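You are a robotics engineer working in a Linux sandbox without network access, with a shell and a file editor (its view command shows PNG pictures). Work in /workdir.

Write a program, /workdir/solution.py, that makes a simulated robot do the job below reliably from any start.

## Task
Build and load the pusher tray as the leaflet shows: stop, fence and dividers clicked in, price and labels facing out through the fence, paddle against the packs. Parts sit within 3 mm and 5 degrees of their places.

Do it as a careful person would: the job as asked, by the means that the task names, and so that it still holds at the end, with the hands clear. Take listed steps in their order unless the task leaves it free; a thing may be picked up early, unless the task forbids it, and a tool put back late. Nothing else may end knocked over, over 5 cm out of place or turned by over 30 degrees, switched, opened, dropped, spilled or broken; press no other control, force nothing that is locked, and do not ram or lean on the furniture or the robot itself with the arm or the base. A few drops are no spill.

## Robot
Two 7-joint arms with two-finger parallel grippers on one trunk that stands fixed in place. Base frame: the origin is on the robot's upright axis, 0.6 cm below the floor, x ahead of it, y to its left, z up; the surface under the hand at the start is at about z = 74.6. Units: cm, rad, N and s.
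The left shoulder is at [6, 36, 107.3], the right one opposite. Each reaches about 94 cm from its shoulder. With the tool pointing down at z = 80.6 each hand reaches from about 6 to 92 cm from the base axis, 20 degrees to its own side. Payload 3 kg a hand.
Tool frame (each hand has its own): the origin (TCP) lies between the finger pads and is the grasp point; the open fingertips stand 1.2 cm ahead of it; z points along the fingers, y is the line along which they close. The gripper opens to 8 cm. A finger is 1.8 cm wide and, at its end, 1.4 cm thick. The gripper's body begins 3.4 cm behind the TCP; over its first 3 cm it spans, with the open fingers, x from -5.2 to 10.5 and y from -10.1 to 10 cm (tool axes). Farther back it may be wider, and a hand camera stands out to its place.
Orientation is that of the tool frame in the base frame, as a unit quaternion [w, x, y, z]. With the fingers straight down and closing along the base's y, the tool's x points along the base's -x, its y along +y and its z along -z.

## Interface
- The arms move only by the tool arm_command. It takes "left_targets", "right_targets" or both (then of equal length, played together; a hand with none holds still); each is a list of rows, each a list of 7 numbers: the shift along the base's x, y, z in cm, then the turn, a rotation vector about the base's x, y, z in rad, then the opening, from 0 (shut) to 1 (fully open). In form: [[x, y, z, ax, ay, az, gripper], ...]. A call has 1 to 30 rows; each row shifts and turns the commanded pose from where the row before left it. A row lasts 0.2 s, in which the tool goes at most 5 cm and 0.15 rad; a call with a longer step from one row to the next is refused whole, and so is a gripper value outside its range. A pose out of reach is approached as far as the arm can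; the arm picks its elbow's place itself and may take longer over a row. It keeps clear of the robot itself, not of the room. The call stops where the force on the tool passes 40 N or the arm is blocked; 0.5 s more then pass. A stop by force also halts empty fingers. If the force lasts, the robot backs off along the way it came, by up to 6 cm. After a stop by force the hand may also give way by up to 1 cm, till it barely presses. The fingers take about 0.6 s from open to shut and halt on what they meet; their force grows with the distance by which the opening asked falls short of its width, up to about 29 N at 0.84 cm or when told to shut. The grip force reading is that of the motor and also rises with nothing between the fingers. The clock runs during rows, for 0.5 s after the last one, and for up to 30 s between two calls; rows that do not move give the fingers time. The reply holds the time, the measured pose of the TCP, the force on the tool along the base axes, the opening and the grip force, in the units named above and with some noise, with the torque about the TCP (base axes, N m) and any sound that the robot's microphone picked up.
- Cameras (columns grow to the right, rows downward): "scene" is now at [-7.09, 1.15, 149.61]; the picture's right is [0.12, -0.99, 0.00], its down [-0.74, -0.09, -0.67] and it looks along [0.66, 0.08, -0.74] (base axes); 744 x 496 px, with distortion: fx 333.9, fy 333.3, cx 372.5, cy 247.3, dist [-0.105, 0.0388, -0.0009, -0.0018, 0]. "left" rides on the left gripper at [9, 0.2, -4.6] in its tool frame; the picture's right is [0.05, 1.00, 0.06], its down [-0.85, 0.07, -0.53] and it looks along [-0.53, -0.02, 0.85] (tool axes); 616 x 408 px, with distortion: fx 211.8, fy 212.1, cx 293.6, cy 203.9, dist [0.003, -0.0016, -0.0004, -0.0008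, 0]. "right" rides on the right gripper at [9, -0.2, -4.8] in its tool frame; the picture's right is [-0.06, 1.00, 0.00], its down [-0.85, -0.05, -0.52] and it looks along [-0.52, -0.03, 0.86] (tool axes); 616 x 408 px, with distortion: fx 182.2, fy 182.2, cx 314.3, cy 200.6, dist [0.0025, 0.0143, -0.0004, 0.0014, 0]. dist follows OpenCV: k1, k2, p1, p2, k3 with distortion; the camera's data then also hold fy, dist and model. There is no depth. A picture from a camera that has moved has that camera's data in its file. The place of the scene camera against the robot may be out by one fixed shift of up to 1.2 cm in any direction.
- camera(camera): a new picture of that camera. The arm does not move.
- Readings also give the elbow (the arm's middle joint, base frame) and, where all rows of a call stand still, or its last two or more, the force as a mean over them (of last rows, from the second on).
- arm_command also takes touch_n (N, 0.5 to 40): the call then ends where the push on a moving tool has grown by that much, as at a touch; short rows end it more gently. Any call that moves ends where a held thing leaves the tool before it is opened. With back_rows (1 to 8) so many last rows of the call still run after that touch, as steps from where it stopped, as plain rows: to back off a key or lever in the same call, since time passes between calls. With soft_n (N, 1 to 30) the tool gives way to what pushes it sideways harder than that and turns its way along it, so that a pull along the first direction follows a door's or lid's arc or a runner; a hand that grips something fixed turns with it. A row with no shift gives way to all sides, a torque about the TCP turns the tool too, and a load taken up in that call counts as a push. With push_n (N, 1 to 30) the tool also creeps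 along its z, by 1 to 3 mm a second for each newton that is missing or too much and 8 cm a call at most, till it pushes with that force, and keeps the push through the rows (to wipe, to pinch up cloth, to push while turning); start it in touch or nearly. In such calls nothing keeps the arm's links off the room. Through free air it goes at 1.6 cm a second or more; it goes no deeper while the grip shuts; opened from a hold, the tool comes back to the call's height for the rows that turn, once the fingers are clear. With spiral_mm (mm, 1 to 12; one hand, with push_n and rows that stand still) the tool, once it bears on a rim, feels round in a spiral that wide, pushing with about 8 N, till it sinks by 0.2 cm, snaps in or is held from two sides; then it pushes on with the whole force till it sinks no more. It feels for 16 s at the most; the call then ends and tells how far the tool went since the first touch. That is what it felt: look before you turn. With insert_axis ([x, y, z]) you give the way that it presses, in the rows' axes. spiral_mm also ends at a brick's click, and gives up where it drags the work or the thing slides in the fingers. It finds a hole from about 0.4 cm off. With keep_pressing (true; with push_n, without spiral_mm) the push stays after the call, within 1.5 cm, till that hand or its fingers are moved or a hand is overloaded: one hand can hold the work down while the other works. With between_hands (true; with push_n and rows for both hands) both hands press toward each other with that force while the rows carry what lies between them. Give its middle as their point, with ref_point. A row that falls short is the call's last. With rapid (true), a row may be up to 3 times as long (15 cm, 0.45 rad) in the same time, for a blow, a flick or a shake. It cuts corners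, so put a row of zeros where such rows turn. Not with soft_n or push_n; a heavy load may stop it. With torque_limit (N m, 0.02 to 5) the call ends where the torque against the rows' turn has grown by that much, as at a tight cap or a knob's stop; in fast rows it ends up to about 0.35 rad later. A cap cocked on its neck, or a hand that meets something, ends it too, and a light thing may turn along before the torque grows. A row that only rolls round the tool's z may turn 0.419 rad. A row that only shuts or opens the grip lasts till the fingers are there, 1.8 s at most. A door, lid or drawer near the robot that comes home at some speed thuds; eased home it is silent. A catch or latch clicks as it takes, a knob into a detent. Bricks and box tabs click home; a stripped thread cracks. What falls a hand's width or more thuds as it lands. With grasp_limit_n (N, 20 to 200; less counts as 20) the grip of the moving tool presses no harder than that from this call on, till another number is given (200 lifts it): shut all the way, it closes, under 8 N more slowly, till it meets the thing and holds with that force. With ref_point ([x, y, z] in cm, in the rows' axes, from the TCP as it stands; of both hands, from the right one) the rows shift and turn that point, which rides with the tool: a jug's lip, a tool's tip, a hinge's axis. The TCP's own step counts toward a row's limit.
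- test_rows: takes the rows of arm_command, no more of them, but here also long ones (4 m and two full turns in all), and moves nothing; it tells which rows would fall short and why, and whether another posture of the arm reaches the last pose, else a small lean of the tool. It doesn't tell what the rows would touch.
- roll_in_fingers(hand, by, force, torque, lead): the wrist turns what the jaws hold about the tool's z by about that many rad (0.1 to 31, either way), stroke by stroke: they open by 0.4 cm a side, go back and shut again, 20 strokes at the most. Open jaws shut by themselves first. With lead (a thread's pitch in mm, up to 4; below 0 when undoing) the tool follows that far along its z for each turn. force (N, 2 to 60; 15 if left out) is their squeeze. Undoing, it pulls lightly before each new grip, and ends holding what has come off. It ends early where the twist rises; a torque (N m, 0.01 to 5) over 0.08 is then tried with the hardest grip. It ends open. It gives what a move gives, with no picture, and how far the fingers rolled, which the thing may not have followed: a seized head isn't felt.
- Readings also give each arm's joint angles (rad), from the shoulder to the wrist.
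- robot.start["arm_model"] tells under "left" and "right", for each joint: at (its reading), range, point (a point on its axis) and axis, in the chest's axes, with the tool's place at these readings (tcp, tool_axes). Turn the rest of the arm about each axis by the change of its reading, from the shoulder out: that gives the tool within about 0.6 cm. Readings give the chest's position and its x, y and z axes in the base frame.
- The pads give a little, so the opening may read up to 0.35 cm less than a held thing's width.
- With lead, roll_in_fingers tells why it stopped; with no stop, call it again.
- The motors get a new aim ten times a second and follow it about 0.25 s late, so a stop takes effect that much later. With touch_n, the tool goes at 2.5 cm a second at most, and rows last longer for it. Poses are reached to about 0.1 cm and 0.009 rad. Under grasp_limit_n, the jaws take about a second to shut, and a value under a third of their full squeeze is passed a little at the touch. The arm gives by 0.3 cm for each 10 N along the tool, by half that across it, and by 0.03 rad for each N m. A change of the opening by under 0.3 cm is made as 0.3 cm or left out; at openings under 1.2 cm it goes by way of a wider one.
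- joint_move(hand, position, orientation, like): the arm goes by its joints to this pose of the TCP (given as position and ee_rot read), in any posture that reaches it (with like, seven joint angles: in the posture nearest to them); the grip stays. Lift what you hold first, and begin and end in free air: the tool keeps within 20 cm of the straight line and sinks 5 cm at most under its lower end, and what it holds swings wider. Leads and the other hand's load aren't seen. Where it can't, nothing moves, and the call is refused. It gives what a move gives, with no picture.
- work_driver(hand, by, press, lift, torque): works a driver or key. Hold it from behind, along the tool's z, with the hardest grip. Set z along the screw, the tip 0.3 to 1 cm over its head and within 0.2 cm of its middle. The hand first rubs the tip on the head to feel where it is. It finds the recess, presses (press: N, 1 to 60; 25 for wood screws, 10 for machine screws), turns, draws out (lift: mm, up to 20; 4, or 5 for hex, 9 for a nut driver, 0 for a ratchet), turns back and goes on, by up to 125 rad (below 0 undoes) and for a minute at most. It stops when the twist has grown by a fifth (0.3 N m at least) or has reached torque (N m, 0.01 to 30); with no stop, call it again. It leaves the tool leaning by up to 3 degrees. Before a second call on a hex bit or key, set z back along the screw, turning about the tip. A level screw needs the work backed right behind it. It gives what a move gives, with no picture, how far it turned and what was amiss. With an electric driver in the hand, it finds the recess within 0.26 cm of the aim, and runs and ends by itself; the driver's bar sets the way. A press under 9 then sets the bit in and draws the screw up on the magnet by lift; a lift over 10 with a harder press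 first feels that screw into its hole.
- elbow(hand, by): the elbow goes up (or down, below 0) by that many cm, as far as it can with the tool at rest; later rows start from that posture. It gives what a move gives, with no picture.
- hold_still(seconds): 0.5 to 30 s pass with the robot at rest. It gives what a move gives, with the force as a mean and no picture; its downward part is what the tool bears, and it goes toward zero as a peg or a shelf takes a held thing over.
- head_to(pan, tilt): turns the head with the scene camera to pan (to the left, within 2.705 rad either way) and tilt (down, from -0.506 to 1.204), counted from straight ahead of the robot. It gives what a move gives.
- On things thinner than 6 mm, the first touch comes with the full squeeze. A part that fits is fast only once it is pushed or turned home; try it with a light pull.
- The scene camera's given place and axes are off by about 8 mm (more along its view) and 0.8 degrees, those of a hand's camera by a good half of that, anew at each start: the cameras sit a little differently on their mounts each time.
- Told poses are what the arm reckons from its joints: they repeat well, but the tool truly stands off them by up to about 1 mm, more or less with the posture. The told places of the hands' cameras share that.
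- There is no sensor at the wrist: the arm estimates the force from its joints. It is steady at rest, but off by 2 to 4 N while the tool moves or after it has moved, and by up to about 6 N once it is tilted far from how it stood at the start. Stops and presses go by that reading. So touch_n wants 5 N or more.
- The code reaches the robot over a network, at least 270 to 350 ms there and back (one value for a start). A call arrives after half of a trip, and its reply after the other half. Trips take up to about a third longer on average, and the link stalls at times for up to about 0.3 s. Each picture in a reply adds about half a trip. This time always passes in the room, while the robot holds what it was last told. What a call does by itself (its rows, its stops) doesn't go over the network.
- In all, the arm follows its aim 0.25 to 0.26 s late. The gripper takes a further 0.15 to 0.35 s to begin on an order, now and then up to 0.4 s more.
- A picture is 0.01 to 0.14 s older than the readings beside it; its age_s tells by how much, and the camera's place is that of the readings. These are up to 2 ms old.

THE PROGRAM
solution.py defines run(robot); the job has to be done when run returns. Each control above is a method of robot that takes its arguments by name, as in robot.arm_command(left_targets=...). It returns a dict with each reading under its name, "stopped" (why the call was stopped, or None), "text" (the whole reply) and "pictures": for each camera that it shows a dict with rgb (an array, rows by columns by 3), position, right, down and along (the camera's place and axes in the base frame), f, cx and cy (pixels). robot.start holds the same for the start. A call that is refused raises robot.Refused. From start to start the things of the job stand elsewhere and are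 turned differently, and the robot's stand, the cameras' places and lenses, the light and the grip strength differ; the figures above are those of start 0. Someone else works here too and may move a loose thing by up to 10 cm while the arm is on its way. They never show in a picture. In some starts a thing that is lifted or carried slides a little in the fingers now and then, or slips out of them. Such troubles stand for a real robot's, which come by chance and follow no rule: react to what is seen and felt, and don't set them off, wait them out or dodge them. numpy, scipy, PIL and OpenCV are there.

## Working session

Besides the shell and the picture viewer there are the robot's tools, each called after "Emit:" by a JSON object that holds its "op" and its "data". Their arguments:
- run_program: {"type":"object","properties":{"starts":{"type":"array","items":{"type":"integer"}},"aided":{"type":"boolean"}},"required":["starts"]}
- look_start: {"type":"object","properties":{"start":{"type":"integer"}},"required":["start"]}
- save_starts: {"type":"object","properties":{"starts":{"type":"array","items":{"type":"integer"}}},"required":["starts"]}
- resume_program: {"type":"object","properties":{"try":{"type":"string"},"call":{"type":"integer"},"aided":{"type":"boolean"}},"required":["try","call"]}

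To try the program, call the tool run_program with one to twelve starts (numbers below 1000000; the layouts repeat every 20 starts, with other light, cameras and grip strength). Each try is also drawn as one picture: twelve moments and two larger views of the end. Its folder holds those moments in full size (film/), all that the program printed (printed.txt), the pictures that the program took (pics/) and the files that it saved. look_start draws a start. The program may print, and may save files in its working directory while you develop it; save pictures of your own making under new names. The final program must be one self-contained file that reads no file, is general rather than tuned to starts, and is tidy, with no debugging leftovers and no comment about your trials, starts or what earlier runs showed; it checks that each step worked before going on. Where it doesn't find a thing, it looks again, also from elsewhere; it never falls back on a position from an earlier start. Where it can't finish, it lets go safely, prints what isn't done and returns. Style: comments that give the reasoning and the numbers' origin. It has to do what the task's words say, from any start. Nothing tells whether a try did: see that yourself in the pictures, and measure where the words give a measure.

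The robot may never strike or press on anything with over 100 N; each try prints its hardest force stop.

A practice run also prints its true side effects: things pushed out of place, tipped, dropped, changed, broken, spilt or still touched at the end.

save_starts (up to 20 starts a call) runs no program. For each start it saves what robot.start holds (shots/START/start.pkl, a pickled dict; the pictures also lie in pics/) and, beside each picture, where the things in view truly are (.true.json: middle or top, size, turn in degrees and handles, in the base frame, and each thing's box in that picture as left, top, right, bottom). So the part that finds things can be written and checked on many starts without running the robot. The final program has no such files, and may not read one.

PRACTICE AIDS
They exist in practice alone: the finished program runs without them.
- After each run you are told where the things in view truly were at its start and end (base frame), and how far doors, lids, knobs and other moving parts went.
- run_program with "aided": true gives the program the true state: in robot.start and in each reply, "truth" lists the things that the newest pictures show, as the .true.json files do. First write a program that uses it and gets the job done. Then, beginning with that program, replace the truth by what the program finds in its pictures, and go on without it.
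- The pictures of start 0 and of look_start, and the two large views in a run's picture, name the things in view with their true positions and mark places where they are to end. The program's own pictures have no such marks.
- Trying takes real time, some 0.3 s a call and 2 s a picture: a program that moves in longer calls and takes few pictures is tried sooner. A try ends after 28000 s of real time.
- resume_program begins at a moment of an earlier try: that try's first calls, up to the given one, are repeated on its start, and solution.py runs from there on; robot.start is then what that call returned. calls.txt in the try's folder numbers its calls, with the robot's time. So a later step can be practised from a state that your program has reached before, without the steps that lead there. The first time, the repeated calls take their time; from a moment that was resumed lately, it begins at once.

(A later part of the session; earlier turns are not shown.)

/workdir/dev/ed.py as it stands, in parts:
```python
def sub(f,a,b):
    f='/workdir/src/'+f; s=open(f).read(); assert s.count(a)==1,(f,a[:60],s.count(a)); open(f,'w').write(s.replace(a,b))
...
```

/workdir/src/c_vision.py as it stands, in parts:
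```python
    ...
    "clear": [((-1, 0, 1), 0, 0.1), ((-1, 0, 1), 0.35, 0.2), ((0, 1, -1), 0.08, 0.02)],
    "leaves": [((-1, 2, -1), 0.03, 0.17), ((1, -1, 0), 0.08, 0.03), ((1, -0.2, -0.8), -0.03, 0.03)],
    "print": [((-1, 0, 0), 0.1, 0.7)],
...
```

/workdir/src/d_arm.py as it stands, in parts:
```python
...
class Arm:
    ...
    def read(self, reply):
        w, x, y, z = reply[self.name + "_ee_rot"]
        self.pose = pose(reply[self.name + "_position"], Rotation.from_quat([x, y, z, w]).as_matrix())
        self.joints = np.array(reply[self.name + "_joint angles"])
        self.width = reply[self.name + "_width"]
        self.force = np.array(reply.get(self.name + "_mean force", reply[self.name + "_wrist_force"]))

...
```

```bash
cd /workdir && cat src/h_hands.py src/i_job.py
```

```text
# ---------------------------------------------------------------------------------------------
# Handling: taking, carrying, setting down and pressing
# ---------------------------------------------------------------------------------------------

FINGERTIP = 1.2     # ahead of the TCP
GENTLE, FIRM = 20, 200      # limits of the grip's force: the least there is, and none
OVER = 2.5          # a load is looked at this far above the highest thing that it is to pass


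class Hands:
    def __init__(self, room, eyes):
        self.room, self.eyes = room, eyes

    def clear_above(self, tool):
        """The tool pose raised till the whole hand is above anything that may stand on the table."""
        centres, radii = hand_balls(tool, OPEN)
        return up(max(self.room.table + TALLEST + 0.5 - (centres[..., 2] - radii).min(), 4), tool)

    def back_off(self):
        """After a mishap: note what has slipped out, and lift the hands off whatever they are near."""
        room = self.room
        for arm in room.arms:
            if arm.load and not arm.holding():
                room.lost.append(arm.load)
                arm.load = None
            if not arm.load and arm.width < OPEN - 0.5:
                arm.set_opening(min(arm.width + 1.5, OPEN))
            if arm.pose[2, 3] < room.table + 2 * TALLEST and room.passing_gaps(arm, [arm.pose], arm.joints)[0] < 1:
                arm.feel(up(3.5, arm.aim), step=0.4, force=12)

    def opening_for(self, tool, thing, width, spare):
        """The widest opening, up to so much more than the thing's width, that its neighbours allow."""
        openings = np.minimum(width + np.linspace(spare, SLACK, 5), OPEN)
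        gaps = self.room.gaps_to([t for t in self.room.things if t is not thing], *hand_balls([tool] * 5, openings))
        return openings[np.argmax(gaps >= min(0.4, gaps[-1] - 0.01))]

    def still_there(self, arm, thing):
        """Look whether the thing and its neighbours are as planned; find them again if they are not."""
        view, planned = self.eyes.picture(arm), thing.pose
        lost = [other for other in self.eyes.strayed(view) if other is not thing.carrier]
        # From some sides a thing's edges hardly show; then its colour has to do.
        if not self.eyes.confirm(thing, [view]) and agreement(thing, [view], self.room.besides(thing)) < 0.6:
            lost.append(thing)
        distance, angle = thing.off(planned)
        if not lost and distance < 1 and angle < 12 * DEG:
            return True
        self.room.lost += lost
        arm.go(self.clear_above(arm.aim), pace=0.5)
        self.eyes.find_lost()
        return False

    def grip(self, thing, move):
        """Shut the fingers on the thing. Tells whether it was still where the move was planned for."""
        room, arm = self.room, move.arm
        room.park(room.other(arm))
        arm.opening = OPEN
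        room.bring(arm, self.clear_above(thing.pose @ move.grasp), [thing.pose @ move.grasp])
        if not self.still_there(arm, thing):
            return False
        tool = thing.pose @ move.grasp
        top = carry(thing.pose, thing.body.corners)[:, 2].max()
        near = up(max(top + 2.2 - tool[2, 3], 2), tool)
        touched = False
        if arm.aim[2, 3] > near[2, 3] + 2:
            touched = arm.feel(near, step=0.5, force=8)
            if not touched and not self.still_there(arm, thing):
                return False
        tool = thing.pose @ move.grasp
        if not touched:
            arm.opening = self.opening_for(tool, thing, move.width, 2.4)
            arm.go(up(arm.aim[2, 3] - tool[2, 3], tool))
            touched = arm.feel(arm.aim_for(tool), step=0.25) and arm.pose[2, 3] > tool[2, 3] + 0.35
        if not touched:
            if thing.kind is CARD:      # a thin thing would be met with the full squeeze
                arm.set_opening(1.2)
            arm.set_opening(0, grasp_limit_n=GENTLE if thing.kind is PACK else FIRM)
        note("grip", thing, None, touched, arm.width, move.width, *step_between(tool, arm.pose)[:3])  # DEV
        if touched or not max(move.width - 0.45, move.width / 3) < arm.width < move.width + 0.35:
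            arm.shunned.append(tool)
            room.lost.append(thing)
            raise Trouble(f"the fingers missed the {thing.kind.name}")
        # The jaws have centred and squared the thing between them.
        arm.hold = pose((inverse(arm.pose) @ tool)[:3, 3] * [1, 0, 1]) @ move.hold
        arm.load, arm.gripped, thing.base = thing, arm.width, None
        return True

    def fetch(self, thing, goals, lift=3.5):
        """Get the thing into a hand that can take it to a goal; goals() gives them and their drawbacks."""
        room = self.room
        for _ in range(10):
            held = room.holder(thing)
            movable = [] if held or thing.kind is PACK else [pack for pack in room.of_kind(PACK) if not pack.base]
            move = plan(room, thing, *goals(), movable)
            note("plan", thing, None, plan.cost[0], move.arm.side, move.final, len(move.blockers))  # DEV
            in_the_way = [arm.load for arm in room.arms if arm.load not in (None, thing)] + move.blockers
            if in_the_way:
                self.set_aside(in_the_way[0])
                continue
            if not held:
                if not self.grip(thing, move):
                    continue
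                move.arm.go(up(lift, move.arm.aim), pace=0.2)
                move.arm.check_load()
            if move.final:
                return move
            self.set_down(move)
        raise Trouble(f"could not get hold of the {thing.kind.name}")

    def set_aside(self, thing):
        def goals():
            places = self.room.resting_places(thing)
            return places, [self.room.crowding(thing, place) for place in places]

        self.set_down(self.fetch(thing, goals))

    def tool_for(self, arm, place, short=0.2):
        """The tool pose that puts the load at that place, or little short of it, however it now sits in the fingers."""
        grasp = Grasps([(inverse(arm.hold), arm.width - SLACK / 2, 0)])
        if np.isinf(grasp_costs(self.room, arm.load, grasp, [up(short, place)])[0, self.room.arms.index(arm), 0]):
            raise Trouble(f"the {arm.load.kind.name} has slid too far in the fingers")
        return place @ inverse(arm.hold)

    def set_down(self, move):
        room, arm, thing = self.room, move.arm, move.arm.load
        tool = move.place @ inverse(arm.hold)
        room.bring(arm, up(OVER, tool), [tool])
        self.eyes.measure_load(arm, self.eyes.views_of_load(arm), with_track=False)
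        tool = self.tool_for(arm, move.place, short=1.5)
        room.make_way(arm, [tool])
        arm.go(up(OVER - 0.5, tool), pace=0.3)
        if not arm.feel(up(0.5, tool), step=0.3):
            arm.feel(arm.aim_for(up(-1.5, tool)))
        note("down", thing, None, arm.pose[2, 3] - tool[2, 3])  # DEV
        if arm.pose[2, 3] > tool[2, 3] + 1.5:
            arm.shunned.append(tool)
            raise Trouble(f"something lies where the {thing.kind.name} was to be set down")
        self.release(arm, move.place)

    def release(self, arm, place, base=None):
        """Let go of the load, which then lies at that place, and take the hand up."""
        arm.check_load()
        thing, arm.load = arm.load, None
        thing.base = base
        self.room.move(thing, place)
        arm.set_opening(self.opening_for(arm.pose, thing, arm.width, 1.6))
        arm.go(up(2, arm.aim), pace=0.15)
        self.room.make_way(arm, [self.clear_above(arm.aim)])
        arm.go(self.clear_above(arm.aim), pace=0.5)

    def hold_over(self, arm, base, seat, depth):
        """Bring the load above its seat in the base, and measure both with both hands' cameras."""
        room, eyes, watcher = self.room, self.eyes, self.room.other(arm)
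        for _ in range(3):
            tool = base.pose @ seat @ inverse(arm.hold)
            room.bring(arm, up(depth + OVER, tool), [up(depth, tool)])
            views = eyes.views_of_load(arm)
            if eyes.measure_load(arm, views, with_track=True):
                if base is not room.track:
                    eyes.confirm(base, views)
                return
            if eyes.confirm(room.track, views):
                watcher.shunned.append(watcher.pose)
            else:
                eyes.search(room.track, eyes.area(room.track.middle, 14, 14, 1), views)
        raise Trouble(f"the {arm.load.kind.name} is not to be made out in the fingers")

    def lower_into(self, arm, place, depth, across, beyond=0.5):
        """Lower the load, by feel, that deep between its guides to its place, or that far beyond.

        Where it lands on their rim, it is tried a little to either side along across, its own axis.
        """
        tool = self.tool_for(arm, place)
        self.room.make_way(arm, [up(depth, tool), up(depth / 2, tool), tool])
        arm.go(up(depth + OVER - 0.5, tool), pace=0.3)
        for aside in (0, 0.1, -0.1, 0.2, -0.2):
            goal = pose(aside * place[:3, :3] @ across) @ tool
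            arm.check_load()
            touched = arm.feel(arm.aim_for(up(depth + 0.5, goal)), step=0.4)
            if not touched:
                arm.settle(up(depth + 0.5, goal))
                touched = depth > 1.5 and (arm.feel(arm.aim_for(up(depth - 0.7, goal)))
                                           or arm.feel(arm.aim_for(up(0.5, goal)), step=0.35))
            if not touched:
                arm.feel(arm.aim_for(up(-beyond, goal)))
            arm.check_load()
            note("lower", arm.load, None, aside, *step_between(goal, arm.pose)[:3])  # DEV
            # Till it is pressed, a part stands up to 0.3 proud of its socket's floor; on the rim, 0.6.
            if arm.pose[2, 3] < goal[2, 3] + 0.42:
                return
            arm.go(up(max(goal[2, 3] + depth + 0.6 - arm.pose[2, 3], 0.5), arm.aim), pace=0.15)
        raise Trouble(f"the {arm.load.kind.name} does not go into its seat")

    def press(self, thing, point, clicked):
        """Press on a point of the thing's top with the shut fingertips, harder and harder till clicked()."""
        room = self.room
        grasps = Grasps((pose(point) @ turn(angle * DEG * Z) @ DOWN @ turn(lean * DEG * Y)
                         @ shift(0.8 * np.sign(lean), 0, -FINGERTIP), 0, abs(lean) / 8)
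                        for angle in range(0, 360, 15) for lean in (0, 10, -10, 20, -20, 30, -30))
        costs = grasp_costs(room, thing, grasps, [thing.pose])[0]
        costs += [[0.002 * apart(arm.pose, thing.pose @ T)[0] + 0.1 * apart(arm.pose, thing.pose @ T)[1]
                   for T in grasps.tools] for arm in room.arms]
        if np.isinf(costs.min()):
            raise Trouble(f"no hand can press on the {thing.kind.name}")
        arm, grasp = np.unravel_index(costs.argmin(), costs.shape)
        arm, tool = room.arms[arm], thing.pose @ grasps.tools[grasp]
        arm.opening = 0
        room.bring(arm, up(OVER, tool), [tool])
        touched = arm.feel(arm.aim_for(up(0.5, tool)), step=0.4) or arm.feel(arm.aim_for(up(-0.8, tool)))
        note("press", thing, None, touched, *step_between(tool, arm.pose)[:3])  # DEV
        if touched and abs(arm.pose[2, 3] - tool[2, 3]) < 0.45:
            # The arm gives about 1 cm for 28 N, so each step adds some 6 N; the robot stops at 40 N.
            for _ in range(7):
                if clicked() or arm.force[2] > 32 or arm.go(up(-0.22, arm.aim)):
                    break
        note("pressed", thing, None, clicked(), *arm.force, *step_between(tool, arm.pose)[:3])  # DEV
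        arm.go(up(1, tool), pace=0.15)
        arm.go(self.clear_above(tool), pace=0.5)
# ---------------------------------------------------------------------------------------------
# The job, in the leaflet's order
# ---------------------------------------------------------------------------------------------

TRIES = 10
NEAR_ENOUGH = 0.3, 5 * DEG      # as the task has it
PADDLE_WITHIN = 0.15            # the rear pack goes by the paddle, and the middle one needs its room
LET_GO = 1.9                    # fingers reach 1.5 cm down a pack, and stay 0.4 above its neighbours


class Job:
    def __init__(self, robot):
        self.robot = robot
        self.room = Room([Arm(robot, name, self.listen) for name in ("left", "right")], 74.2)
        self.eyes = Eyes(robot, self.room)
        self.hands = Hands(self.room, self.eyes)
        self.clicked = False    # whether the part last put in has been heard to click
        self.seats = {}         # each part in the tray, with its seat in its base
        self.homes = {}         # each holder that was moved, with where it stood
        self.surveys = 0

    def listen(self, reply):
        self.clicked |= any(sound in str(reply.get("heard")) for sound in ("snap", "click"))
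        for arm in self.room.arms:
            arm.read(reply)
            if arm.holding():
                self.room.move(arm.load, arm.pose @ arm.hold)

    def steps(self):
        return [("find the parts", self.survey),
                ("slide the paddle on", self.fit_paddle),
                ("put the spring in", self.fit_spring),
                ("leave the paddle in its place", self.fit_paddle),
                ("click the fence in", self.click_in, FENCE, FENCE_SEAT),
                ("click the stop in", self.click_in, STOP, STOP_SEAT),
                ("put the price card in", self.fit_card),
                ("leave the card's holder where it was", self.put_holder_back),
                ("click the first divider in", self.click_in, DIVIDER, DIVIDER_SEATS[0]),
                ("click the second divider in", self.click_in, DIVIDER, DIVIDER_SEATS[1]),
                ("load the front pack", self.load_outer_pack, TRACK, FRONT_PACK_SEAT, 1),
                ("load the rear pack", self.load_outer_pack, PADDLE, PACK_AT_PADDLE, -1),
                ("load the middle pack", self.load_middle_pack)]

    def attempt(self, step, *arguments):
        """Do a step, starting over from what is then seen whenever it goes wrong. Tells whether it is done."""
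        for _ in range(TRIES):
            try:
                self.eyes.find_lost()
                step(*arguments)
                return True
            except (Trouble, self.robot.Refused) as trouble:
                print(f"Trouble: {trouble}")
                self.hands.back_off()
        return False

    def finish(self):
        """Leave whatever is still held on the table, and take the hands away."""
        for arm in self.room.arms:
            if arm.load:
                self.hands.set_aside(arm.load)
        for arm in self.room.arms:
            self.room.park(arm)

    def survey(self):
        room, eyes = self.room, self.eyes
        for arm in room.arms:       # first above the leaflet's height, wherever it may stand
            arm.go(pose((min(arm.aim[0, 3], 52), arm.aim[1, 3], 112), arm.aim[:3, :3]))
            room.park(arm)
        scene = eyes.find_track_and_leaflet()
        self.surveys += 1
        views = eyes.calibrate(self.surveys - 1)
        fit({room.of_kind(LEAFLET)[0]: spread(2, (0, 0, 0.1), 0.05)}, scene + views, room.things, (20, *FROM_AFAR),
            [eyes.cameras["scene"]])
        note("leaflet", room.things[1], room.things[1])  # DEV
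        eyes.find_parts(views)
        note("survey", None, None)  # DEV

    def next_part(self, kind):
        """The part of that kind to go on with: one that has been begun, else the nearest to the track."""
        parts = [part for part in self.room.of_kind(kind) if part not in self.seats]
        return min(parts, key=lambda part: (not self.room.holder(part), self.room.track.gap(part.middle)))

    def lies_in(self, part, base, seat):
        return not self.room.holder(part) and np.less(part.off(base.pose @ seat), NEAR_ENOUGH).all()

    def bring_over(self, part, base, seat, depth):
        """Hold the part above its seat. Gives the arm, and the place, as the part is turned to go there."""
        move = self.hands.fetch(part, lambda: ([base.pose @ seat @ way for way in part.kind.ways], 0))
        seat = min((seat @ way for way in part.kind.ways), key=lambda T: apart(base.pose @ T, move.place)[1])
        self.hands.hold_over(move.arm, base, seat, depth)
        return move.arm, base.pose @ seat

    def put_in(self, part, base, seat, depth, across):
        """Set the part into a seat of that depth, unless it is there already."""
        if not self.lies_in(part, base, seat):
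            arm, place = self.bring_over(part, base, seat, depth)
            self.clicked = False
            self.hands.lower_into(arm, place, depth, across)
            self.hands.release(arm, place, base)
        part.base = base

    def check(self, part, base, seat):
        """Make sure that the part is in its seat; before it counts as amiss, it is looked at from more sides."""
        room, eyes = self.room, self.eyes
        part.base = base
        views = [eyes.picture(arm) for arm in room.arms if not arm.parked()]
        for sights in ([], [(part.middle, bearing, 55, 22) for bearing in (-50, 10, 70)]):
            views += eyes.sweep(eyes.nearer_arm(part.middle), sights) if sights else []
            seen = eyes.confirm(part, views)
            note("check", part, None, seen, *part.off(base.pose @ seat))  # DEV
            if seen and self.lies_in(part, base, seat):
                self.seats[part] = seat
                return
        if not seen:
            room.lost.append(part)
        raise Trouble(f"the {part.kind.name} is not in its seat")

    def fit_paddle(self):
        """Set the paddle down behind the rail and slide it on, bearing lightly on the track."""
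        room, hands, track, paddle = self.room, self.hands, self.room.track, self.room.of_kind(PADDLE)[0]
        entry, seat = paddle.sized(PADDLE_ENTRY), paddle.sized(PADDLE_SEAT)
        if paddle in self.seats and paddle.off(track.pose @ seat)[0] < PADDLE_WITHIN:
            return
        along = (inverse(track.pose) @ paddle.pose)[0, 3]
        if along < entry[0, 3] and self.lies_in(paddle, track, shift(along, 0, seat[2, 3])):
            arm = hands.fetch(paddle, lambda: ([track.pose @ seat], 0), lift=0).arm     # it is on the rail
        else:
            arm, place = self.bring_over(paddle, track, entry, 0)
            hands.lower_into(arm, place, 0, X)
            arm.go(up(-0.1, arm.aim))
            along = entry[0, 3]
        start, before = arm.aim, track.pose
        room.make_way(arm, [start, before @ seat @ inverse(arm.hold)])
        # The track is so light that a paddle butting against the rail would push it along unfelt.
        stations = [(x, step) for x, step in ((entry[0, 3] - 2.5, 0.2), (seat[0, 3] + 0.5, 0.4)) if x < along]
        for x, step in stations + [(seat[0, 3], 0.1)]:
            ahead = track.pose[:3, 0] * (x - (inverse(track.pose) @ paddle.pose)[0, 3])
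            stuck = arm.feel(pose(ahead) @ arm.aim, step, force=10)
            arm.check_load()
            views = [self.eyes.picture(a) for a in room.arms if not a.parked()]
            if not self.eyes.measure_load(arm, views, with_track=True):
                self.eyes.confirm(track, views)
            note("slide", paddle, None, stuck, *step_between(before, track.pose)[:2], (inverse(track.pose) @ paddle.pose)[0, 3] - x)  # DEV
            if stuck or apart(before, track.pose)[0] > 0.5:
                arm.go(start, pace=0.1)
                hands.release(arm, paddle.pose)
                raise Trouble("the paddle does not slide along the rail")
        hands.release(arm, track.pose @ seat, track)
        self.check(paddle, track, seat)

    def fit_spring(self):
        spring, paddle = self.next_part(SPRING), self.room.of_kind(PADDLE)[0]
        seat = spring.sized(SPRING_IN_PADDLE)
        self.put_in(spring, paddle, seat, CUP_DEPTH, Y)
        self.check(spring, paddle, seat)

    def click_in(self, kind, seat):
        """Set a part into its socket, let go and press it home: in the middle, and if need be toward the ends."""
        part = self.next_part(kind)
        along, across = (X, Y) if kind is DIVIDER else (Y, X)
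        self.put_in(part, self.room.track, part.sized(seat), SLAB_TOP - SOCKET_FLOOR, across)
        top = part.body.corners[part.body.corners[:, 2] > part.body.high[2] - 0.01]
        for share in (0, 0.6, -0.6):
            if not self.clicked:
                self.hands.press(part, top.mean(axis=0) + share * (top @ along).max() * along, lambda: self.clicked)
        if not self.clicked:
            part.base = None
            self.room.lost.append(part)
            raise Trouble(f"the {kind.name} did not click")
        self.seats[part], self.clicked = part.sized(seat), False

    def fit_card(self):
        room, hands, card = self.room, self.hands, self.next_part(CARD)
        seat = card.sized(CARD_SEAT)
        if card.base and card.base.kind is CARD_HOLDER:
            if not self.eyes.read_card(card):
                room.lost.append(card)
                raise Trouble("the price card is not to be read")
            # A card can't be laid down for the other hand, but it can be taken there in its holder.
            if not within_one_reach(room, card, room.track.pose @ seat):
                self.homes.setdefault(card.base, card.base.pose)
                hands.set_down(hands.fetch(card.base, lambda: handing_places(room, card, room.track.pose @ seat)))
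        self.put_in(card, room.track, seat, SLOT_DEPTH * card.scale, Y)
        self.check(card, room.track, seat)

    def put_holder_back(self):
        for holder, home in self.homes.items():
            self.hands.set_down(self.hands.fetch(holder, lambda: ([home], 0)))

    def load_outer_pack(self, base_kind, seat, inward):
        """Lower a pack half a centimetre clear of the fence or the paddle, then move it up to them."""
        pack, base = self.next_part(PACK), self.room.of_kind(base_kind)[0]
        seat, depth = pack.sized(seat), LANE_DEPTH * pack.scale
        if not self.lies_in(pack, base, seat):
            arm, place = self.bring_over(pack, base, shift(0.5 * inward) @ seat, depth)
            self.hands.lower_into(arm, place, depth, Y)
            tool = base.pose @ seat @ inverse(arm.hold)
            tool[2, 3] = arm.pose[2, 3] + 0.08
            arm.go(up(0.15, arm.aim), tool, pace=0.04)
            arm.settle(tool)
            self.hands.release(arm, base.pose @ seat, self.room.track)
        self.check(pack, self.room.track, inverse(self.room.track.pose) @ base.pose @ seat)

    def load_middle_pack(self):
        """There is no room for fingers between the packs: this one slides down the last bit by itself."""
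        pack, track = self.next_part(PACK), self.room.track
        seat = pack.sized(FRONT_PACK_SEAT)
        seat[0, 3] = np.mean([T[0, 3] for part, T in self.seats.items() if part.kind is PACK])
        if not self.lies_in(pack, track, seat):
            depth = pack.body.high[2] - LET_GO
            arm, place = self.bring_over(pack, track, up(LET_GO, seat), depth)
            self.hands.lower_into(arm, place, depth, Y, beyond=0)
            self.hands.release(arm, track.pose @ seat, track)
        self.check(pack, track, seat)


def run(robot):
    job = Job(robot)
    steps = job.steps()
    while steps and job.attempt(*steps[0][1:]):
        steps.pop(0)
    job.room.lost.clear()
    job.attempt(job.finish)
    print("Not done: " + "; ".join(name for name, *_ in steps) if steps else "The tray is built and loaded.")
```

```bash
cd /workdir && cat dev/build.sh dev/truth.py dev/rec.py dev/wrap.py dev/n.sh dev/ed.py; cat tmp/t17.py tmp/t7.py; ls; ls runs 2>/dev/null | head -30
```

```text
#!/bin/sh
cd /workdir; for f in src/*.py dev/truth.py dev/rec.py dev/wrap.py $@; do cat $f; echo; echo; done > solution.py; python -m py_compile solution.py
NAMES={'pusher track':TRACK,'pusher paddle':PADDLE,'coil spring':SPRING,'sprout price card':CARD,'slim sprout pack':PACK,'rear stop':STOP,'clear fence':FENCE,'lane divider':DIVIDER,'spring holder':SPRING_HOLDER,'card holder':CARD_HOLDER,'leaflet':LEAFLET}
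def true_things(tr):
    t=[a for a in tr if a['name']=='pusher track'][0]; s=t['size'][0]/30; z=float(np.mean([a['foot_top_z'][0] for a in tr if a['name'] in NAMES and a['name'] not in('coil spring','sprout price card')]))
    out=[]
    for a in tr:
        if a['name'] not in NAMES: continue
        k=NAMES[a['name']]; R=turn(a['yaw']*DEG*Z); sc=s
        if k is LEAFLET:
            sc=a['size'][0]/42.0; R=turn((a['yaw']+90)*DEG*Z)
        if k in(FENCE,STOP) and a['tilt']>45: R=R@turn(90*DEG*Y)
        if k is SPRING: R=turn(a['yaw']*DEG*Z)
        th=Thing(k,sc,R); th.pose=pose(np.array(a['centre'])-R[:3,:3]@th.body.middle,R[:3,:3]); th.raw=a
        out.append(th)
    return out,s,z
import pickle, json, time, traceback
LIMIT=1500
class Recorder:
    """dev only: logs every call and reply (pictures without pixels)"""
    def __init__(s,robot):
        s.r=robot; s.start=robot.start; s.Refused=robot.Refused; s.log=[('start',{},s.thin(robot.start))]; s.n=0; s.truth=robot.start.get('truth')
    def thin(s,r):
        r=dict(r); r['pictures']={k:{a:b for a,b in v.items() if a!='rgb'} for k,v in r.get('pictures',{}).items()}; return r
    def __getattr__(s,name):
        f=getattr(s.r,name)
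        def g(**kw):
            s.n+=1
            try: r=f(**kw)
            except s.Refused as e: s.log.append((name,kw,{'refused':str(e)})); raise
            s.log.append((name,kw,s.thin(r)))
            if r.get('time',0)>LIMIT: raise KeyError('dev time limit')
            if r.get('truth'): s.truth=r['truth']
            return r
        return g
    def save(s): pickle.dump(s.log,open('log.pkl','wb'))
# ---- dev wrapper: log, compare with the truth where given (never used for control)
_run=run; _J={}
_init=Job.__init__
def _i(self,robot): _J['job']=self; _init(self,robot)
Job.__init__=_i
_print=print
def print(*a):
    t=' '.join(map(str,a)); _J['f'].write('%4d !!! %s\n'%(_calls(),t)); _J['f'].flush(); _J['last']=t[:90]
def _calls(): return sum(1 for l in _J['r'].log if l[0] not in('test_rows','start'))
def _true():
    tr=_J['r'].truth
    if not tr: return []
    for a in tr:
        if a['name']=='pusher track': _J['tr']=a
    return true_things([a for a in tr if a['name']!='pusher track']+[_J['tr']])[0] if 'tr' in _J else []
def _err(th):
    c=[t for t in _true() if t.kind is th.kind]
    if not c: return ''
    t=min(c,key=lambda t:np.linalg.norm(t.middle-th.middle))
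    return ' err(%.2f %.2f %.2f|%.0f t%d)'%(*(th.middle-t.middle),th.off(t.pose)[1]/DEG,t.raw['tilt'])
def note(what,thing,seen,*v):
    t=[l[2]['time'] for l in _J['r'].log[-6:] if 'time' in l[2]]
    s='%4d %5.0f %-8s %-13s'%(_calls(),t[-1] if t else 0,what,thing.kind.name if thing else '')
    if seen: s+=' sup %.2f'%seen.support+(' mer %.2f'%seen.merit if what=='search' else ' moved %.2f %.1f'%(seen.off(thing.pose)[0],seen.off(thing.pose)[1]/DEG))+_err(seen)
    _J['f'].write(s+' '+' '.join('%.2f'%x for x in v)+'\n'); _J['f'].flush()
    job=_J['job']; _J['states'].append((len(_J['r'].log),_calls(),what,job.room.things.index(thing) if thing in job.room.things else None,_state(job),seen.pose if seen else None))
def _state(job):
    R=job.room; ix=lambda t:R.things.index(t) if t in R.things else None
    return dict(things=[(t.kind.name,t.scale,t.pose,ix(t.base)) for t in R.things],table=R.table,footing=R.footing,unseen=R.unseen,cams={n:c.error for n,c in job.eyes.cameras.items()},
        arms=[(ix(a.load),a.hold,a.gripped,a.aim,a.opening) for a in R.arms],seats={ix(t):s for t,s in job.seats.items()})
_att=Job.attempt
def _a(self,step,*a): note('STEP '+step.__name__,None,None,time.process_time()); _save(); return _att(self,step,*a)
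Job.attempt=_a
def _save(): _J['r'].save(); pickle.dump(_J['states'],open('states.pkl','wb'))
def run(robot):
    _J.update(r=Recorder(robot),f=open('notes.txt','w'),states=[])
    try: _run(_J['r'])
    except Exception: print('CRASH',traceback.format_exc()[-900:].replace('\n','|'))
    _print(_J['last'])
    note('END',None,None,time.process_time()); _save()
#!/bin/sh
# n.sh RUN:START from to
awk -v a=$2 -v b=$3 '$1>=a && $1<=b' /workdir/runs/$(echo $1 | sed 's/:/_start/')/notes.txt | grep -v -e strayed | sed 's/  */ /g' | cut -c1-150
def sub(f,a,b):
    f='/workdir/src/'+f; s=open(f).read(); assert s.count(a)==1,(f,a[:60],s.count(a)); open(f,'w').write(s.replace(a,b))
def between(f,a,b,new):
    f='/workdir/src/'+f; s=open(f).read(); assert s.count(a)==1,(f,a[:60],s.count(a)); i=s.index(a); j=s.index(b,i) if b else len(s); open(f,'w').write(s[:i]+new+s[j:])
# offline: whole survey on recorded pictures
exec(open('/workdir/dev/lib.py').read())
def one(d):
    r=Replay(d); R,vs,tr=survey_views(r); E=r.eyes; t0=time.time()
    for c in E.cameras.values(): c.error=np.eye(4)
    R.things=[]; R.table=74.2; R.footing=box((20,110),50,(74.2,))
    sc=r.view([n for n in range(20) if r.calls[n][0]=='camera' and r.calls[n][1]['camera']=='scene'][0])
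    E.picture=lambda arm=None:sc; q=[vs[:4],vs[4:8]]; E.sweep=lambda *a:q.pop(0); E.views_of_table=lambda k:vs[8:16]
    for a in R.arms: a.go=lambda *a:None
    R.park=lambda a:None
    try: r.job.survey()
    except Trouble as e: print(e)
    out=d.split('/')[-1]+' %.0fs'%(time.time()-t0)
    for t in R.things:
        x=min((x for x in tr if x.kind is t.kind),key=lambda x:np.linalg.norm(x.middle-t.middle)); a=t.off(x.pose)[1]/DEG
        out+=' %s %.1f'%(t.kind.name[:2],np.linalg.norm(x.middle-t.middle))+('/%d'%a if (a>3)!=(t.kind is FENCE) and t.kind is not CARD else '')
    return out
for o in pmap(one,sorted(sum([glob.glob('/workdir/runs/'+a.replace(':','_start')) for a in sys.argv[1:]],[]))): print(o)
exec(open('/workdir/dev/lib.py').read())
from multiprocessing import Pool
PACK_SEATS=[shift(x,0,LANE_FLOOR)@FACING_OUT for x in (-10.85,-6.08,-1.3)]
def one(n):
    class R: start=pickle.load(open(f'/workdir/shots/{n}/start.pkl','rb'))
    arms=[Arm(R,a,None) for a in('left','right')]
    for a in arms: a.shunned=[]
    things,s,z=layout(n); room=Room(arms,z); room.things=things; room.unseen=0
    tr=room.of_kind(TRACK)[0]
    if not room.of_kind(LEAFLET): things.append(Thing(LEAFLET,1,pose(tr.pose[:3,3]+21*X)))
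    room.footing=np.vstack([carry(t.pose,t.body.corners) for t in things]); room.footing[:,2]=z
    room.of_kind(CARD)[0].base=room.of_kind(CARD_HOLDER)[0]
    out='%2d s%.2f'%(n,s); t0=time.time()
    pk=room.of_kind(PACK); dv=room.of_kind(DIVIDER); loose=list(pk); one=lambda k:room.of_kind(k)[0]
    for th,seat,after in [(one(PADDLE),PADDLE_ENTRY,PADDLE_SEAT),(one(SPRING),PADDLE_SEAT@SPRING_IN_PADDLE,None),(one(FENCE),FENCE_SEAT,None),(one(STOP),STOP_SEAT,None),(one(CARD),CARD_SEAT,None),(dv[0],DIVIDER_SEATS[0],None),(dv[1],DIVIDER_SEATS[1],None),(pk[0],PACK_SEATS[0],None),(pk[1],PACK_SEATS[2],None),(pk[2],shift(z=1.9)@PACK_SEATS[1],PACK_SEATS[1])]:
        out+=' '+th.kind.name[-6:][:3]+':'
        for i in range(7):
            try:
                m=plan(room,th,[tr.pose@tr.sized(seat)@w for w in th.kind.ways],0,[p for p in loose if p is not th])
                if m.blockers:
                    b=m.blockers[0]; pl=room.resting_places(b); m=plan(room,b,pl,[room.crowding(b,T) for T in pl]); b.pose=m.place; out+='[%s%.0f]'%(m.arm.name[0],plan.cost[0]); continue
            except Trouble:
                out+='FAIL'
                if th.kind is not CARD: break
                m=plan(room,th.base,*handing_places(room,th,tr.pose@tr.sized(seat)),loose); room.move(th.base,m.place); out+='<%s%.0f %d>'%(m.arm.name[0],plan.cost[0],len(m.blockers)); continue
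            ln=[np.degrees(np.arccos(np.clip(-T[2,2],-1,1))) for T in(th.pose@m.grasp,m.place@inverse(m.hold))]
            out+=m.arm.name[0].upper()+'%.0f'%plan.cost[0]+('(%.0f,%.0f)'%tuple(ln) if max(ln)>8 else '')+('~%.0f'%(apart(m.grasp,inverse(m.hold))[1]/DEG) if th.kind is CARD else ''); th.pose=m.place
            if m.final: break
        if th in loose: loose.remove(th)
        th.pose=tr.pose@tr.sized(seat if after is None else after)
    return out+' %.0fs'%(time.time()-t0)
cv2.setNumThreads(0)
with Pool(2) as p:
    for o in p.imap(one,[int(a) for a in sys.argv[1:]] or range(20)): print(o)
__pycache__
all_truth.txt
dev
pics
runs
shots
solution.py
src
start0
tmp
002_start0
003_start1
004_start1
005_start1
007_start3
007_start7
008_start100
008_start101
008_start102
008_start104
008_start106
008_start108
008_start109
008_start112
008_start113
008_start114
008_start116
008_start117
009_start1
009_start7
010_start1
011_start0
011_start1
011_start2
011_start4
011_start5
011_start7
```

```bash
cd /workdir && export OMP_NUM_THREADS=1 && python - <<'E'
exec(open('dev/ed.py').read())
sub('c_vision.py','((1, -0.2, -0.8), -0.03, 0.03)]','((1, -0.2, -0.8), 0.0, 0.05)]')
E
time python tmp/t17.py '011_*' '008_*' '007_*'
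```

```text
multiprocessing.pool.RemoteTraceback: 
"""
Traceback (most recent call last):
  File "/workdir/tmp/t17.py", line 4, in one
    r=Replay(d); R,vs,tr=survey_views(r); E=r.eyes; t0=time.time()
  File "<string>", line 50, in __init__
FileNotFoundError: [Errno 2] No such file or directory: '/workdir/runs/007_start3/states.pkl'
"""

The above exception was the direct cause of the following exception:

Traceback (most recent call last):
  File "/workdir/tmp/t17.py", line 18, in <module>
    for o in pmap(one,sorted(sum([glob.glob('/workdir/runs/'+a.replace(':','_start')) for a in sys.argv[1:]],[]))): print(o)
             ~~~~^^^^^^^^^^^^^^^^^^^^^^^^^^^^^^^^^^^^^^^^^^^^^^^^^^^^^^^^^^^^^^^^^^^^^^^^^^^^^^^^^^^^^^^^^^^^^^^^^
  File "<string>", line 105, in pmap
FileNotFoundError: [Errno 2] No such file or directory: '/workdir/runs/007_start3/states.pkl'

real	0m0.610s
user	0m0.573s
sys	0m0.044s
```

```bash
cd /workdir && export OMP_NUM_THREADS=1 && time python tmp/t17.py '011_*'; cat dev/lib.py; cat dev/show.py dev/c.py
```

```text
011_start0 42s tr 0.1 le 1.8 di 0.1 di 0.1 pa 0.0 st 0.1 sp 0.1 ca 0.0 pa 0.1 pa 0.1 pa 0.1 fe 0.1 sp 0.1 pr 0.1
011_start1 40s tr 0.1 le 1.3 di 0.1 di 0.1 pa 0.1 st 0.1 sp 0.1 ca 0.1 pa 0.1 pa 0.1 pa 0.1 fe 0.1 sp 0.1 pr 0.2
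011_start2 56s tr 0.1 le 3.3 di 0.1 di 0.1 pa 0.1 st 0.1 sp 0.1 ca 0.1 pa 0.0 pa 0.1 pa 13.0/91 fe 0.1 sp 0.1 pr 0.1
011_start4 42s tr 0.1 le 1.3 di 0.1 di 0.1 pa 0.1 st 0.1 sp 0.1 ca 0.1 pa 0.1 pa 0.1 pa 0.1 fe 0.1 sp 0.1 pr 0.2
011_start5 38s tr 0.1 le 6.7 di 0.0 di 0.1 pa 0.1 st 0.1 sp 0.1 ca 0.1 pa 0.1 pa 0.1 pa 0.1 fe 0.1 sp 0.0 pr 0.1
011_start7 41s tr 0.1 le 1.2 di 0.1 di 0.2 pa 0.2 st 0.2 sp 0.2 ca 0.2 pa 0.2 pa 0.2 pa 0.1 fe 0.1 sp 0.2 pr 0.2
# dev helpers: load the sources, truth -> things
import glob,json,pickle,sys,time,os
for _f in sorted(glob.glob('/workdir/src/*.py')): exec(compile(open(_f).read(),_f,'exec'))
exec(open('/workdir/dev/truth.py').read())
np.set_printoptions(precision=2,suppress=True,linewidth=170)
def load_run(d):
    """-> arms, cams, views (each with .call,.state), log"""
    log=pickle.load(open(d+'/log.pkl','rb'))
    class R: start=log[0][2]
    arms=[Arm(R,n,None) for n in('left','right')]
    files=[f for f in sorted(glob.glob(d+'/pics/*.png'),key=lambda f:int(os.path.basename(f).split('_')[0])) if not os.path.basename(f).startswith('000')]
    pts=np.array([(x,y,74.2) for x in range(40,86,2) for y in range(-44,45,2)],float)
    cams={}; views=[]
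    for i,(name,kw,r) in enumerate(log):
        if 'left_position' in r: [a.read(r) for a in arms]
        if name=='camera':
            c=kw['camera']; f=files.pop(0); p=dict(r['pictures'][c],rgb=cv2.imread(f)[...,::-1])
            if c not in cams: cams[c]=Camera(c,p)
            v=View(cams[c],p,[(b[0][0],b[1]) for b in(a.balls(a.pose,a.joints,a.width) for a in arms)],pts); v.f=f; v.call=i; v.truth=r.get('truth'); v.tools=[a.pose for a in arms]; views.append(v)
    return arms,cams,views,log
def layout(n):
    T={}
    for f in glob.glob(f'/workdir/shots/{n%20}/pics/*.true.json'):
        for a in json.load(open(f))['things']: T[(a['name'],tuple(a['centre']))]=a
    return true_things(list(T.values()))
def crop(v,things,size=300,pad=14,gam=.7,dots=True):
    P=np.vstack([carry(t.pose,t.look.points[~t.look.hides(carry(inverse(t.pose),v.eye),t.look.points,-.01)]) for t in things]); u=v.project(P)
    u0=v.project(carry(things[0].pose,things[0].body.corners)); u0=np.clip(u0,0,v.camera.size)
    m=(u0.min(0)+u0.max(0))/2; k=size/((u0.max(0)-u0.min(0)).max()+2*pad)*(1 if v.camera.name=='scene' else -1)
    im=cv2.warpAffine(v.rgb[...,::-1],np.array([[k,0,size/2-k*m[0]],[0,k,size/2-k*m[1]]]),(size,size),flags=cv2.INTER_CUBIC); im=(255*np.clip(im*.6,0,1)**gam).astype(np.uint8)
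    if dots:
        for q in u: cv2.circle(im,tuple(np.round(np.clip(size/2+(q-m)*k,-9,999)).astype(int).tolist()),1 if size>350 else 0,(255,0,255),-1)
    return im
def sheet(ims,c,out='/workdir/tmp/m.png'):
    ims=list(ims)
    while len(ims)%c: ims.append(ims[0]*0)
    cv2.imwrite(out,np.vstack([np.hstack(ims[i:i+c]) for i in range(0,len(ims),c)]))
SURVEYS=sorted(glob.glob('/workdir/runs/00[78]_*'))
def start_of(d): return int(d.rstrip('/').split('start')[-1])
def calibrated(d):
    arms,cams,views,log=load_run(d); e,p,s=pickle.load(open('/workdir/tmp/cal.pkl','rb'))[d]
    for c in cams: cams[c].error=e[c]
    return views,Thing(TRACK,s,p)
def note(*a): pass
KINDS={k.name:k for k in globals().copy().values() if isinstance(k,Kind)}
class Replay:
    """rebuild room/eyes of a run at a call number"""
    def __init__(s,d):
        s.d=d=glob.glob('/workdir/runs/'+d.replace(':','_start'))[0] if not os.path.isdir(d) else d
        s.log=pickle.load(open(d+'/log.pkl','rb')); s.states=pickle.load(open(d+'/states.pkl','rb'))
        s.calls=[l for l in s.log if l[0]!='test_rows']
        fs=[f for f in sorted(glob.glob(d+'/pics/*.png'),key=lambda f:int(os.path.basename(f).split('_')[0])) if not os.path.basename(f).startswith('000_')]
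        s.files=dict(zip([i for i,l in enumerate(s.calls) if l[0]=='camera'],fs))
        s.start=dict(s.log[0][2]); s.start['pictures']={n:dict(p,rgb=cv2.imread(f'{d}/pics/000_{n}.png')[...,::-1]) for n,p in s.start['pictures'].items()}
        s.job=Job(s); s.room,s.eyes=s.job.room,s.job.eyes
    def camera(s,camera):
        return {'pictures':{camera:dict(s.calls[s.n][2]['pictures'][camera],rgb=cv2.imread(s.files[s.n])[...,::-1])}}
    def arms_at(s,n):
        r=[l[2] for l in s.calls[:n+1] if 'left_position' in l[2]][-1]
        for a in s.room.arms: a.read(r); a.aim=a.pose; a.opening=a.width
    def at(s,n,after=False,st=None):
        st=(st or next((x for x in s.states if x[1]>=n+after),s.states[-1]))[4]; R=s.room
        R.things=[Thing(KINDS[k],sc,p) for k,sc,p,b in st['things']]
        for t,x in zip(R.things,st['things']): t.base=None if x[3] is None else R.things[x[3]]
        R.table,R.footing,R.unseen=st['table'],st['footing'],st['unseen']
        for k,e in st['cams'].items(): s.eyes.cameras[k].error=e
        s.arms_at(n)
        for a,(l,h,g,aim,o) in zip(R.arms,st['arms']):
            a.load=None if l is None else R.things[l]; a.hold=h; a.gripped=g
            if a.load: R.move(a.load,a.pose@h)
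        s.job.seats={R.things[i]:v for i,v in st['seats'].items()}
        return R
    def view(s,n):
        s.n=n; s.arms_at(n); c=s.calls[n][1]['camera']
        v=s.eyes.picture(None if c=='scene' else s.room.arms[c=='right']); v.truth=s.calls[n][2].get('truth'); return v
def edge_crop(v,t,others,size=300,reach=3,pad=14):
    """dots: green found, red not"""
    e=Edges(v,t,others,reach); u0=np.clip(v.project(carry(t.pose,t.body.corners)),0,v.camera.size)
    m=(u0.min(0)+u0.max(0))/2; k=size/((u0.max(0)-u0.min(0)).max()+2*pad)*(1 if v.camera.name=='scene' else -1)
    im=crop(v,[t],size,pad,dots=False)
    if len(e.miss):
        for q,mi,w in zip(v.project(e.points),e.miss,e.weight): cv2.circle(im,tuple(np.round(np.clip(size/2+(q-m)*k,-9,999)).astype(int).tolist()),1,(0,255,0) if w*np.exp(-(mi/.8)**2)>.4 else (255,0,255),-1)
    return im
def survey_views(r):
    end=[x[1] for x in r.states if x[2]=='survey']; end=end[0] if end else len(r.calls)-1
    R=r.at(end,st=next((x for x in r.states if x[2]=='survey'),None)); ns=[n for n in range(end+1) if r.calls[n][0]=='camera' and r.calls[n][1]['camera']!='scene']
    vs=[r.view(n) for n in ns]
    for v,n in zip(vs,ns): v.n=n
    T={}
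    for v in vs:
        for a in v.truth or []: T[(a['name'],tuple(np.round(np.array(a['centre'])/2)))]=a
    return R,vs,(true_things(list(T.values()))[0] if T else None)
def any_survey(d):
    """views, track, true things"""
    if not os.path.exists(d+'/states.pkl'):
        vs,tr=calibrated(d); T={}
        for v in vs:
            for a in v.truth or []: T[(a['name'],tuple(np.round(np.array(a['centre'])/2)))]=a
        return [v for v in vs if v.camera.name!='scene'],tr,true_things(list(T.values()))[0]
    R,vs,tr=survey_views(Replay(d)); return vs[:16],R.track,tr
ALL=SURVEYS+sorted(glob.glob('/workdir/runs/01[1-9]_*'))
def pmap(f,xs):
    from multiprocessing import Pool
    cv2.setNumThreads(0)
    with Pool(2) as p: yield from p.imap(f,xs)
# show.py RUN:START kind call[,call..] [kind calls ...]  -> overlays of the state after these calls
exec(open('/workdir/dev/lib.py').read())
os.path.exists("/workdir/tmp/m.png") and os.remove("/workdir/tmp/m.png"); ims=[]; a=sys.argv[1:]
while a:
    if ':' in a[0]: r=Replay(a.pop(0))
    kind,calls=a.pop(0),[int(x) for x in a.pop(0).split(',')]
    calls=[n for n in calls if r.calls[n][0]=="camera"]; R=r.at(calls[-1],True); vs=[r.view(n) for n in calls]
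    st=[x for x in r.states if x[1]>=calls[-1] and x[3] is not None and R.things[x[3]].kind.name.endswith(kind)]
    t=R.things[st[0][3]] if st else [t for t in R.things if t.kind.name.endswith(kind)][0]
    if st and len(st[0])>5 and st[0][5] is not None: t.pose=st[0][5]
    fit({t.moved(t.pose):spread(0,0)},vs,[o for o in R.things if o is not t],(2,))
    for n,v in zip(calls,vs):
        im=edge_crop(v,t,R.things,pad=int(os.environ.get('PAD',14))); cv2.putText(im,'%s %d'%(r.d.split('start')[-1],n),(3,14),0,.5,(255,255,0),1); ims.append(im)
sheet(ims,min(4,len(ims)))
# c.py RUN:START hand from to
import pickle,sys,glob,numpy as np
np.set_printoptions(precision=2,suppress=True,linewidth=170)
d='/workdir/runs/'+sys.argv[1].replace(':','_start'); h={'l':'left','r':'right'}[sys.argv[2]]
calls=[l for l in pickle.load(open(d+'/log.pkl','rb')) if l[0]!='test_rows']
r=list(map(int,sys.argv[3:]))
for a,b in zip(r[::2],r[1::2]):
  for i in range(a,min(b+1,len(calls))):
    n,kw,x=calls[i]
    if n=='camera': print(i,'cam',kw['camera']); continue
    if 'refused' in x: print(i,n,x); continue
    if kw.get('hand',h)!=h or n=='arm_command' and h+'_targets' not in kw: continue
    print(i,n[:5],len(kw.get(h+'_targets',[])),x['time'],np.array(x[h+'_position']),'w',x[h+'_width'],'g',x[h+'_grip_force'],'F',np.array(x[h+'_wrist_force']),(x['stopped'] or '')[22:60],x.get('heard') or '')
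real	2m19.318s
user	4m18.437s
sys	0m1.175s
```

```bash
cd /workdir && export OMP_NUM_THREADS=1 && time python tmp/t7.py
```

```text
 0 s0.98 pad:R0 spr:R2 fen:R11(25,65)R3(60,30) sto:R9R4(30,60) e c:L1~0 ivi:R1 ivi:R1 pac:L0 pac:L0 pac:L1(10,10) 7s
 1 s0.97 pad:R0 spr:L2 fen:L10(50,40)R2(50,40) sto:R4(45,45) e c:R1~0 ivi:L1 ivi:L1 pac:L0 pac:L0 pac:L1 3s
 2 s0.98 pad:L0 spr:R2 fen:R14(20,70)R4(70,20) sto:R12(15,15)R5(55,35) e c:R1~0 ivi:L1 ivi:L1 pac:L0 pac:L0 pac:L1 18s
 3 s1.07 pad:R1(10,10) spr:L5(45,45) fen:R15R10(35,55)R3(70,20) sto:R7(45,45)R1 e c:FAIL<l3 0>R1~0 ivi:R1 ivi:R1(10,10) pac:L2(35,35) pac:L0 pac:R1 25s
 4 s1.07 pad:L1 spr:L2 fen:R11(25,65)R4(70,20) sto:R12R7(50,40)R1(10,10) e c:L1~0 ivi:R1 ivi:L1 pac:L0 pac:L0 pac:R1 12s
 5 s1.02 pad:R0 spr:R4(35,35) fen:L11(35,55)L3(45,45) sto:R3(20,70) e c:[r0]R4(30,30)~0 ivi:R1 ivi:L1 pac:R0 pac:R0 pac:L1 9s
 6 s1.07 pad:R0 spr:[l0]L1 fen:R9(35,55)R2(60,30) sto:R3(50,40) e c:[r0]R1~0 ivi:L1 ivi:R1(15,15) pac:R0 pac:L0 pac:L1 6s
 7 s1.03 pad:R0 spr:L2 fen:R10(35,55)R3(70,20) sto:R7(20,70) e c:L1~0 ivi:L1 ivi:L1 pac:L0 pac:R0 pac:L1 7s
 8 s0.94 pad:L0 spr:L2 fen:R10(30,60)L3(30,60) sto:R9L3(35,55) e c:L1~0 ivi:R1 ivi:L2(15,15) pac:L0 pac:L0 pac:L1 11s
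 9 s1.06 pad:L0 spr:L2 fen:R10(35,55)L3(70,20) sto:R7(30,60)L1 e c:[l1]L1~0 ivi:R1 ivi:R1 pac:L0 pac:R0 pac:R1 9s
10 s0.95 pad:L0 spr:R7(55,55) fen:L10(50,40)L3(50,40) sto:R9(25,65)L1 e c:L1~0 ivi:L1 ivi:R1 pac:R0 pac:L0 pac:L1 11s
11 s1.04 pad:L0 spr:L1 fen:R11(25,65)R3(55,35) sto:R11R6(35,55) e c:R1~0 ivi:R1 ivi:L1 pac:L0 pac:L0 pac:L1 9s
12 s0.99 pad:R0 spr:R2 fen:R12(50,40)L5(55,35) sto:R6(20,70) e c:L6(21,20)~5 ivi:L1 ivi:R1(10,10) pac:L0 pac:L0 pac:L1 9s
13 s0.94 pad:L0 spr:L3 fen:R12(50,40)L5(45,45) sto:L13(35,35)R4(35,55) e c:L1~0 ivi:R1(10,10) ivi:L1 pac:L0 pac:L0 pac:R1 6s
14 s1.04 pad:L0 spr:R3(15,15) fen:R11(30,60)L3(45,45) sto:R6(45,45) e c:L15(25,20)~15 ivi:L1 ivi:L1 pac:L0 pac:R0 pac:L1 10s
15 s1.06 pad:L0 spr:L2 fen:L9(35,55)L2(45,45) sto:R4(50,40) e c:L1~0 ivi:R1 ivi:L1 pac:R0 pac:L2(20,20) pac:L1 8s
16 s0.99 pad:L0 spr:R2 fen:R11(25,65)R4(70,20) sto:[r0]R4(50,40) e c:L1~0 ivi:L1(10,10) ivi:R1(10,10) pac:R0 pac:R0 pac:L1 7s
17 s0.96 pad:L5(15,15)R0 spr:[r0]R2 fen:L11(45,45)R3(55,35) sto:R9(25,65)R1 e c:R1~0 ivi:R1 ivi:R1 pac:R0 pac:L1(20,20) pac:L2(25,25) 10s
18 s1.00 pad:R0 spr:[l9]R2 fen:R9(35,55)R2(65,25) sto:L15(15,15)R9(50,40)R2(25,25) e c:FAIL<l9 1>R1~0 ivi:R1(10,10) ivi:R1 pac:L3(40,40) pac:R0 pac:L3(25,25) 14s
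19 s1.05 pad:R0 spr:R2(10,10) fen:R15(35,55)[l0]R2(70,20) sto:R3(50,40) e c:R1~0 ivi:L1 ivi:L1 pac:L0 pac:L0 pac:L1 7s
real	1m39.907s
user	3m1.212s
sys	0m11.314s
```

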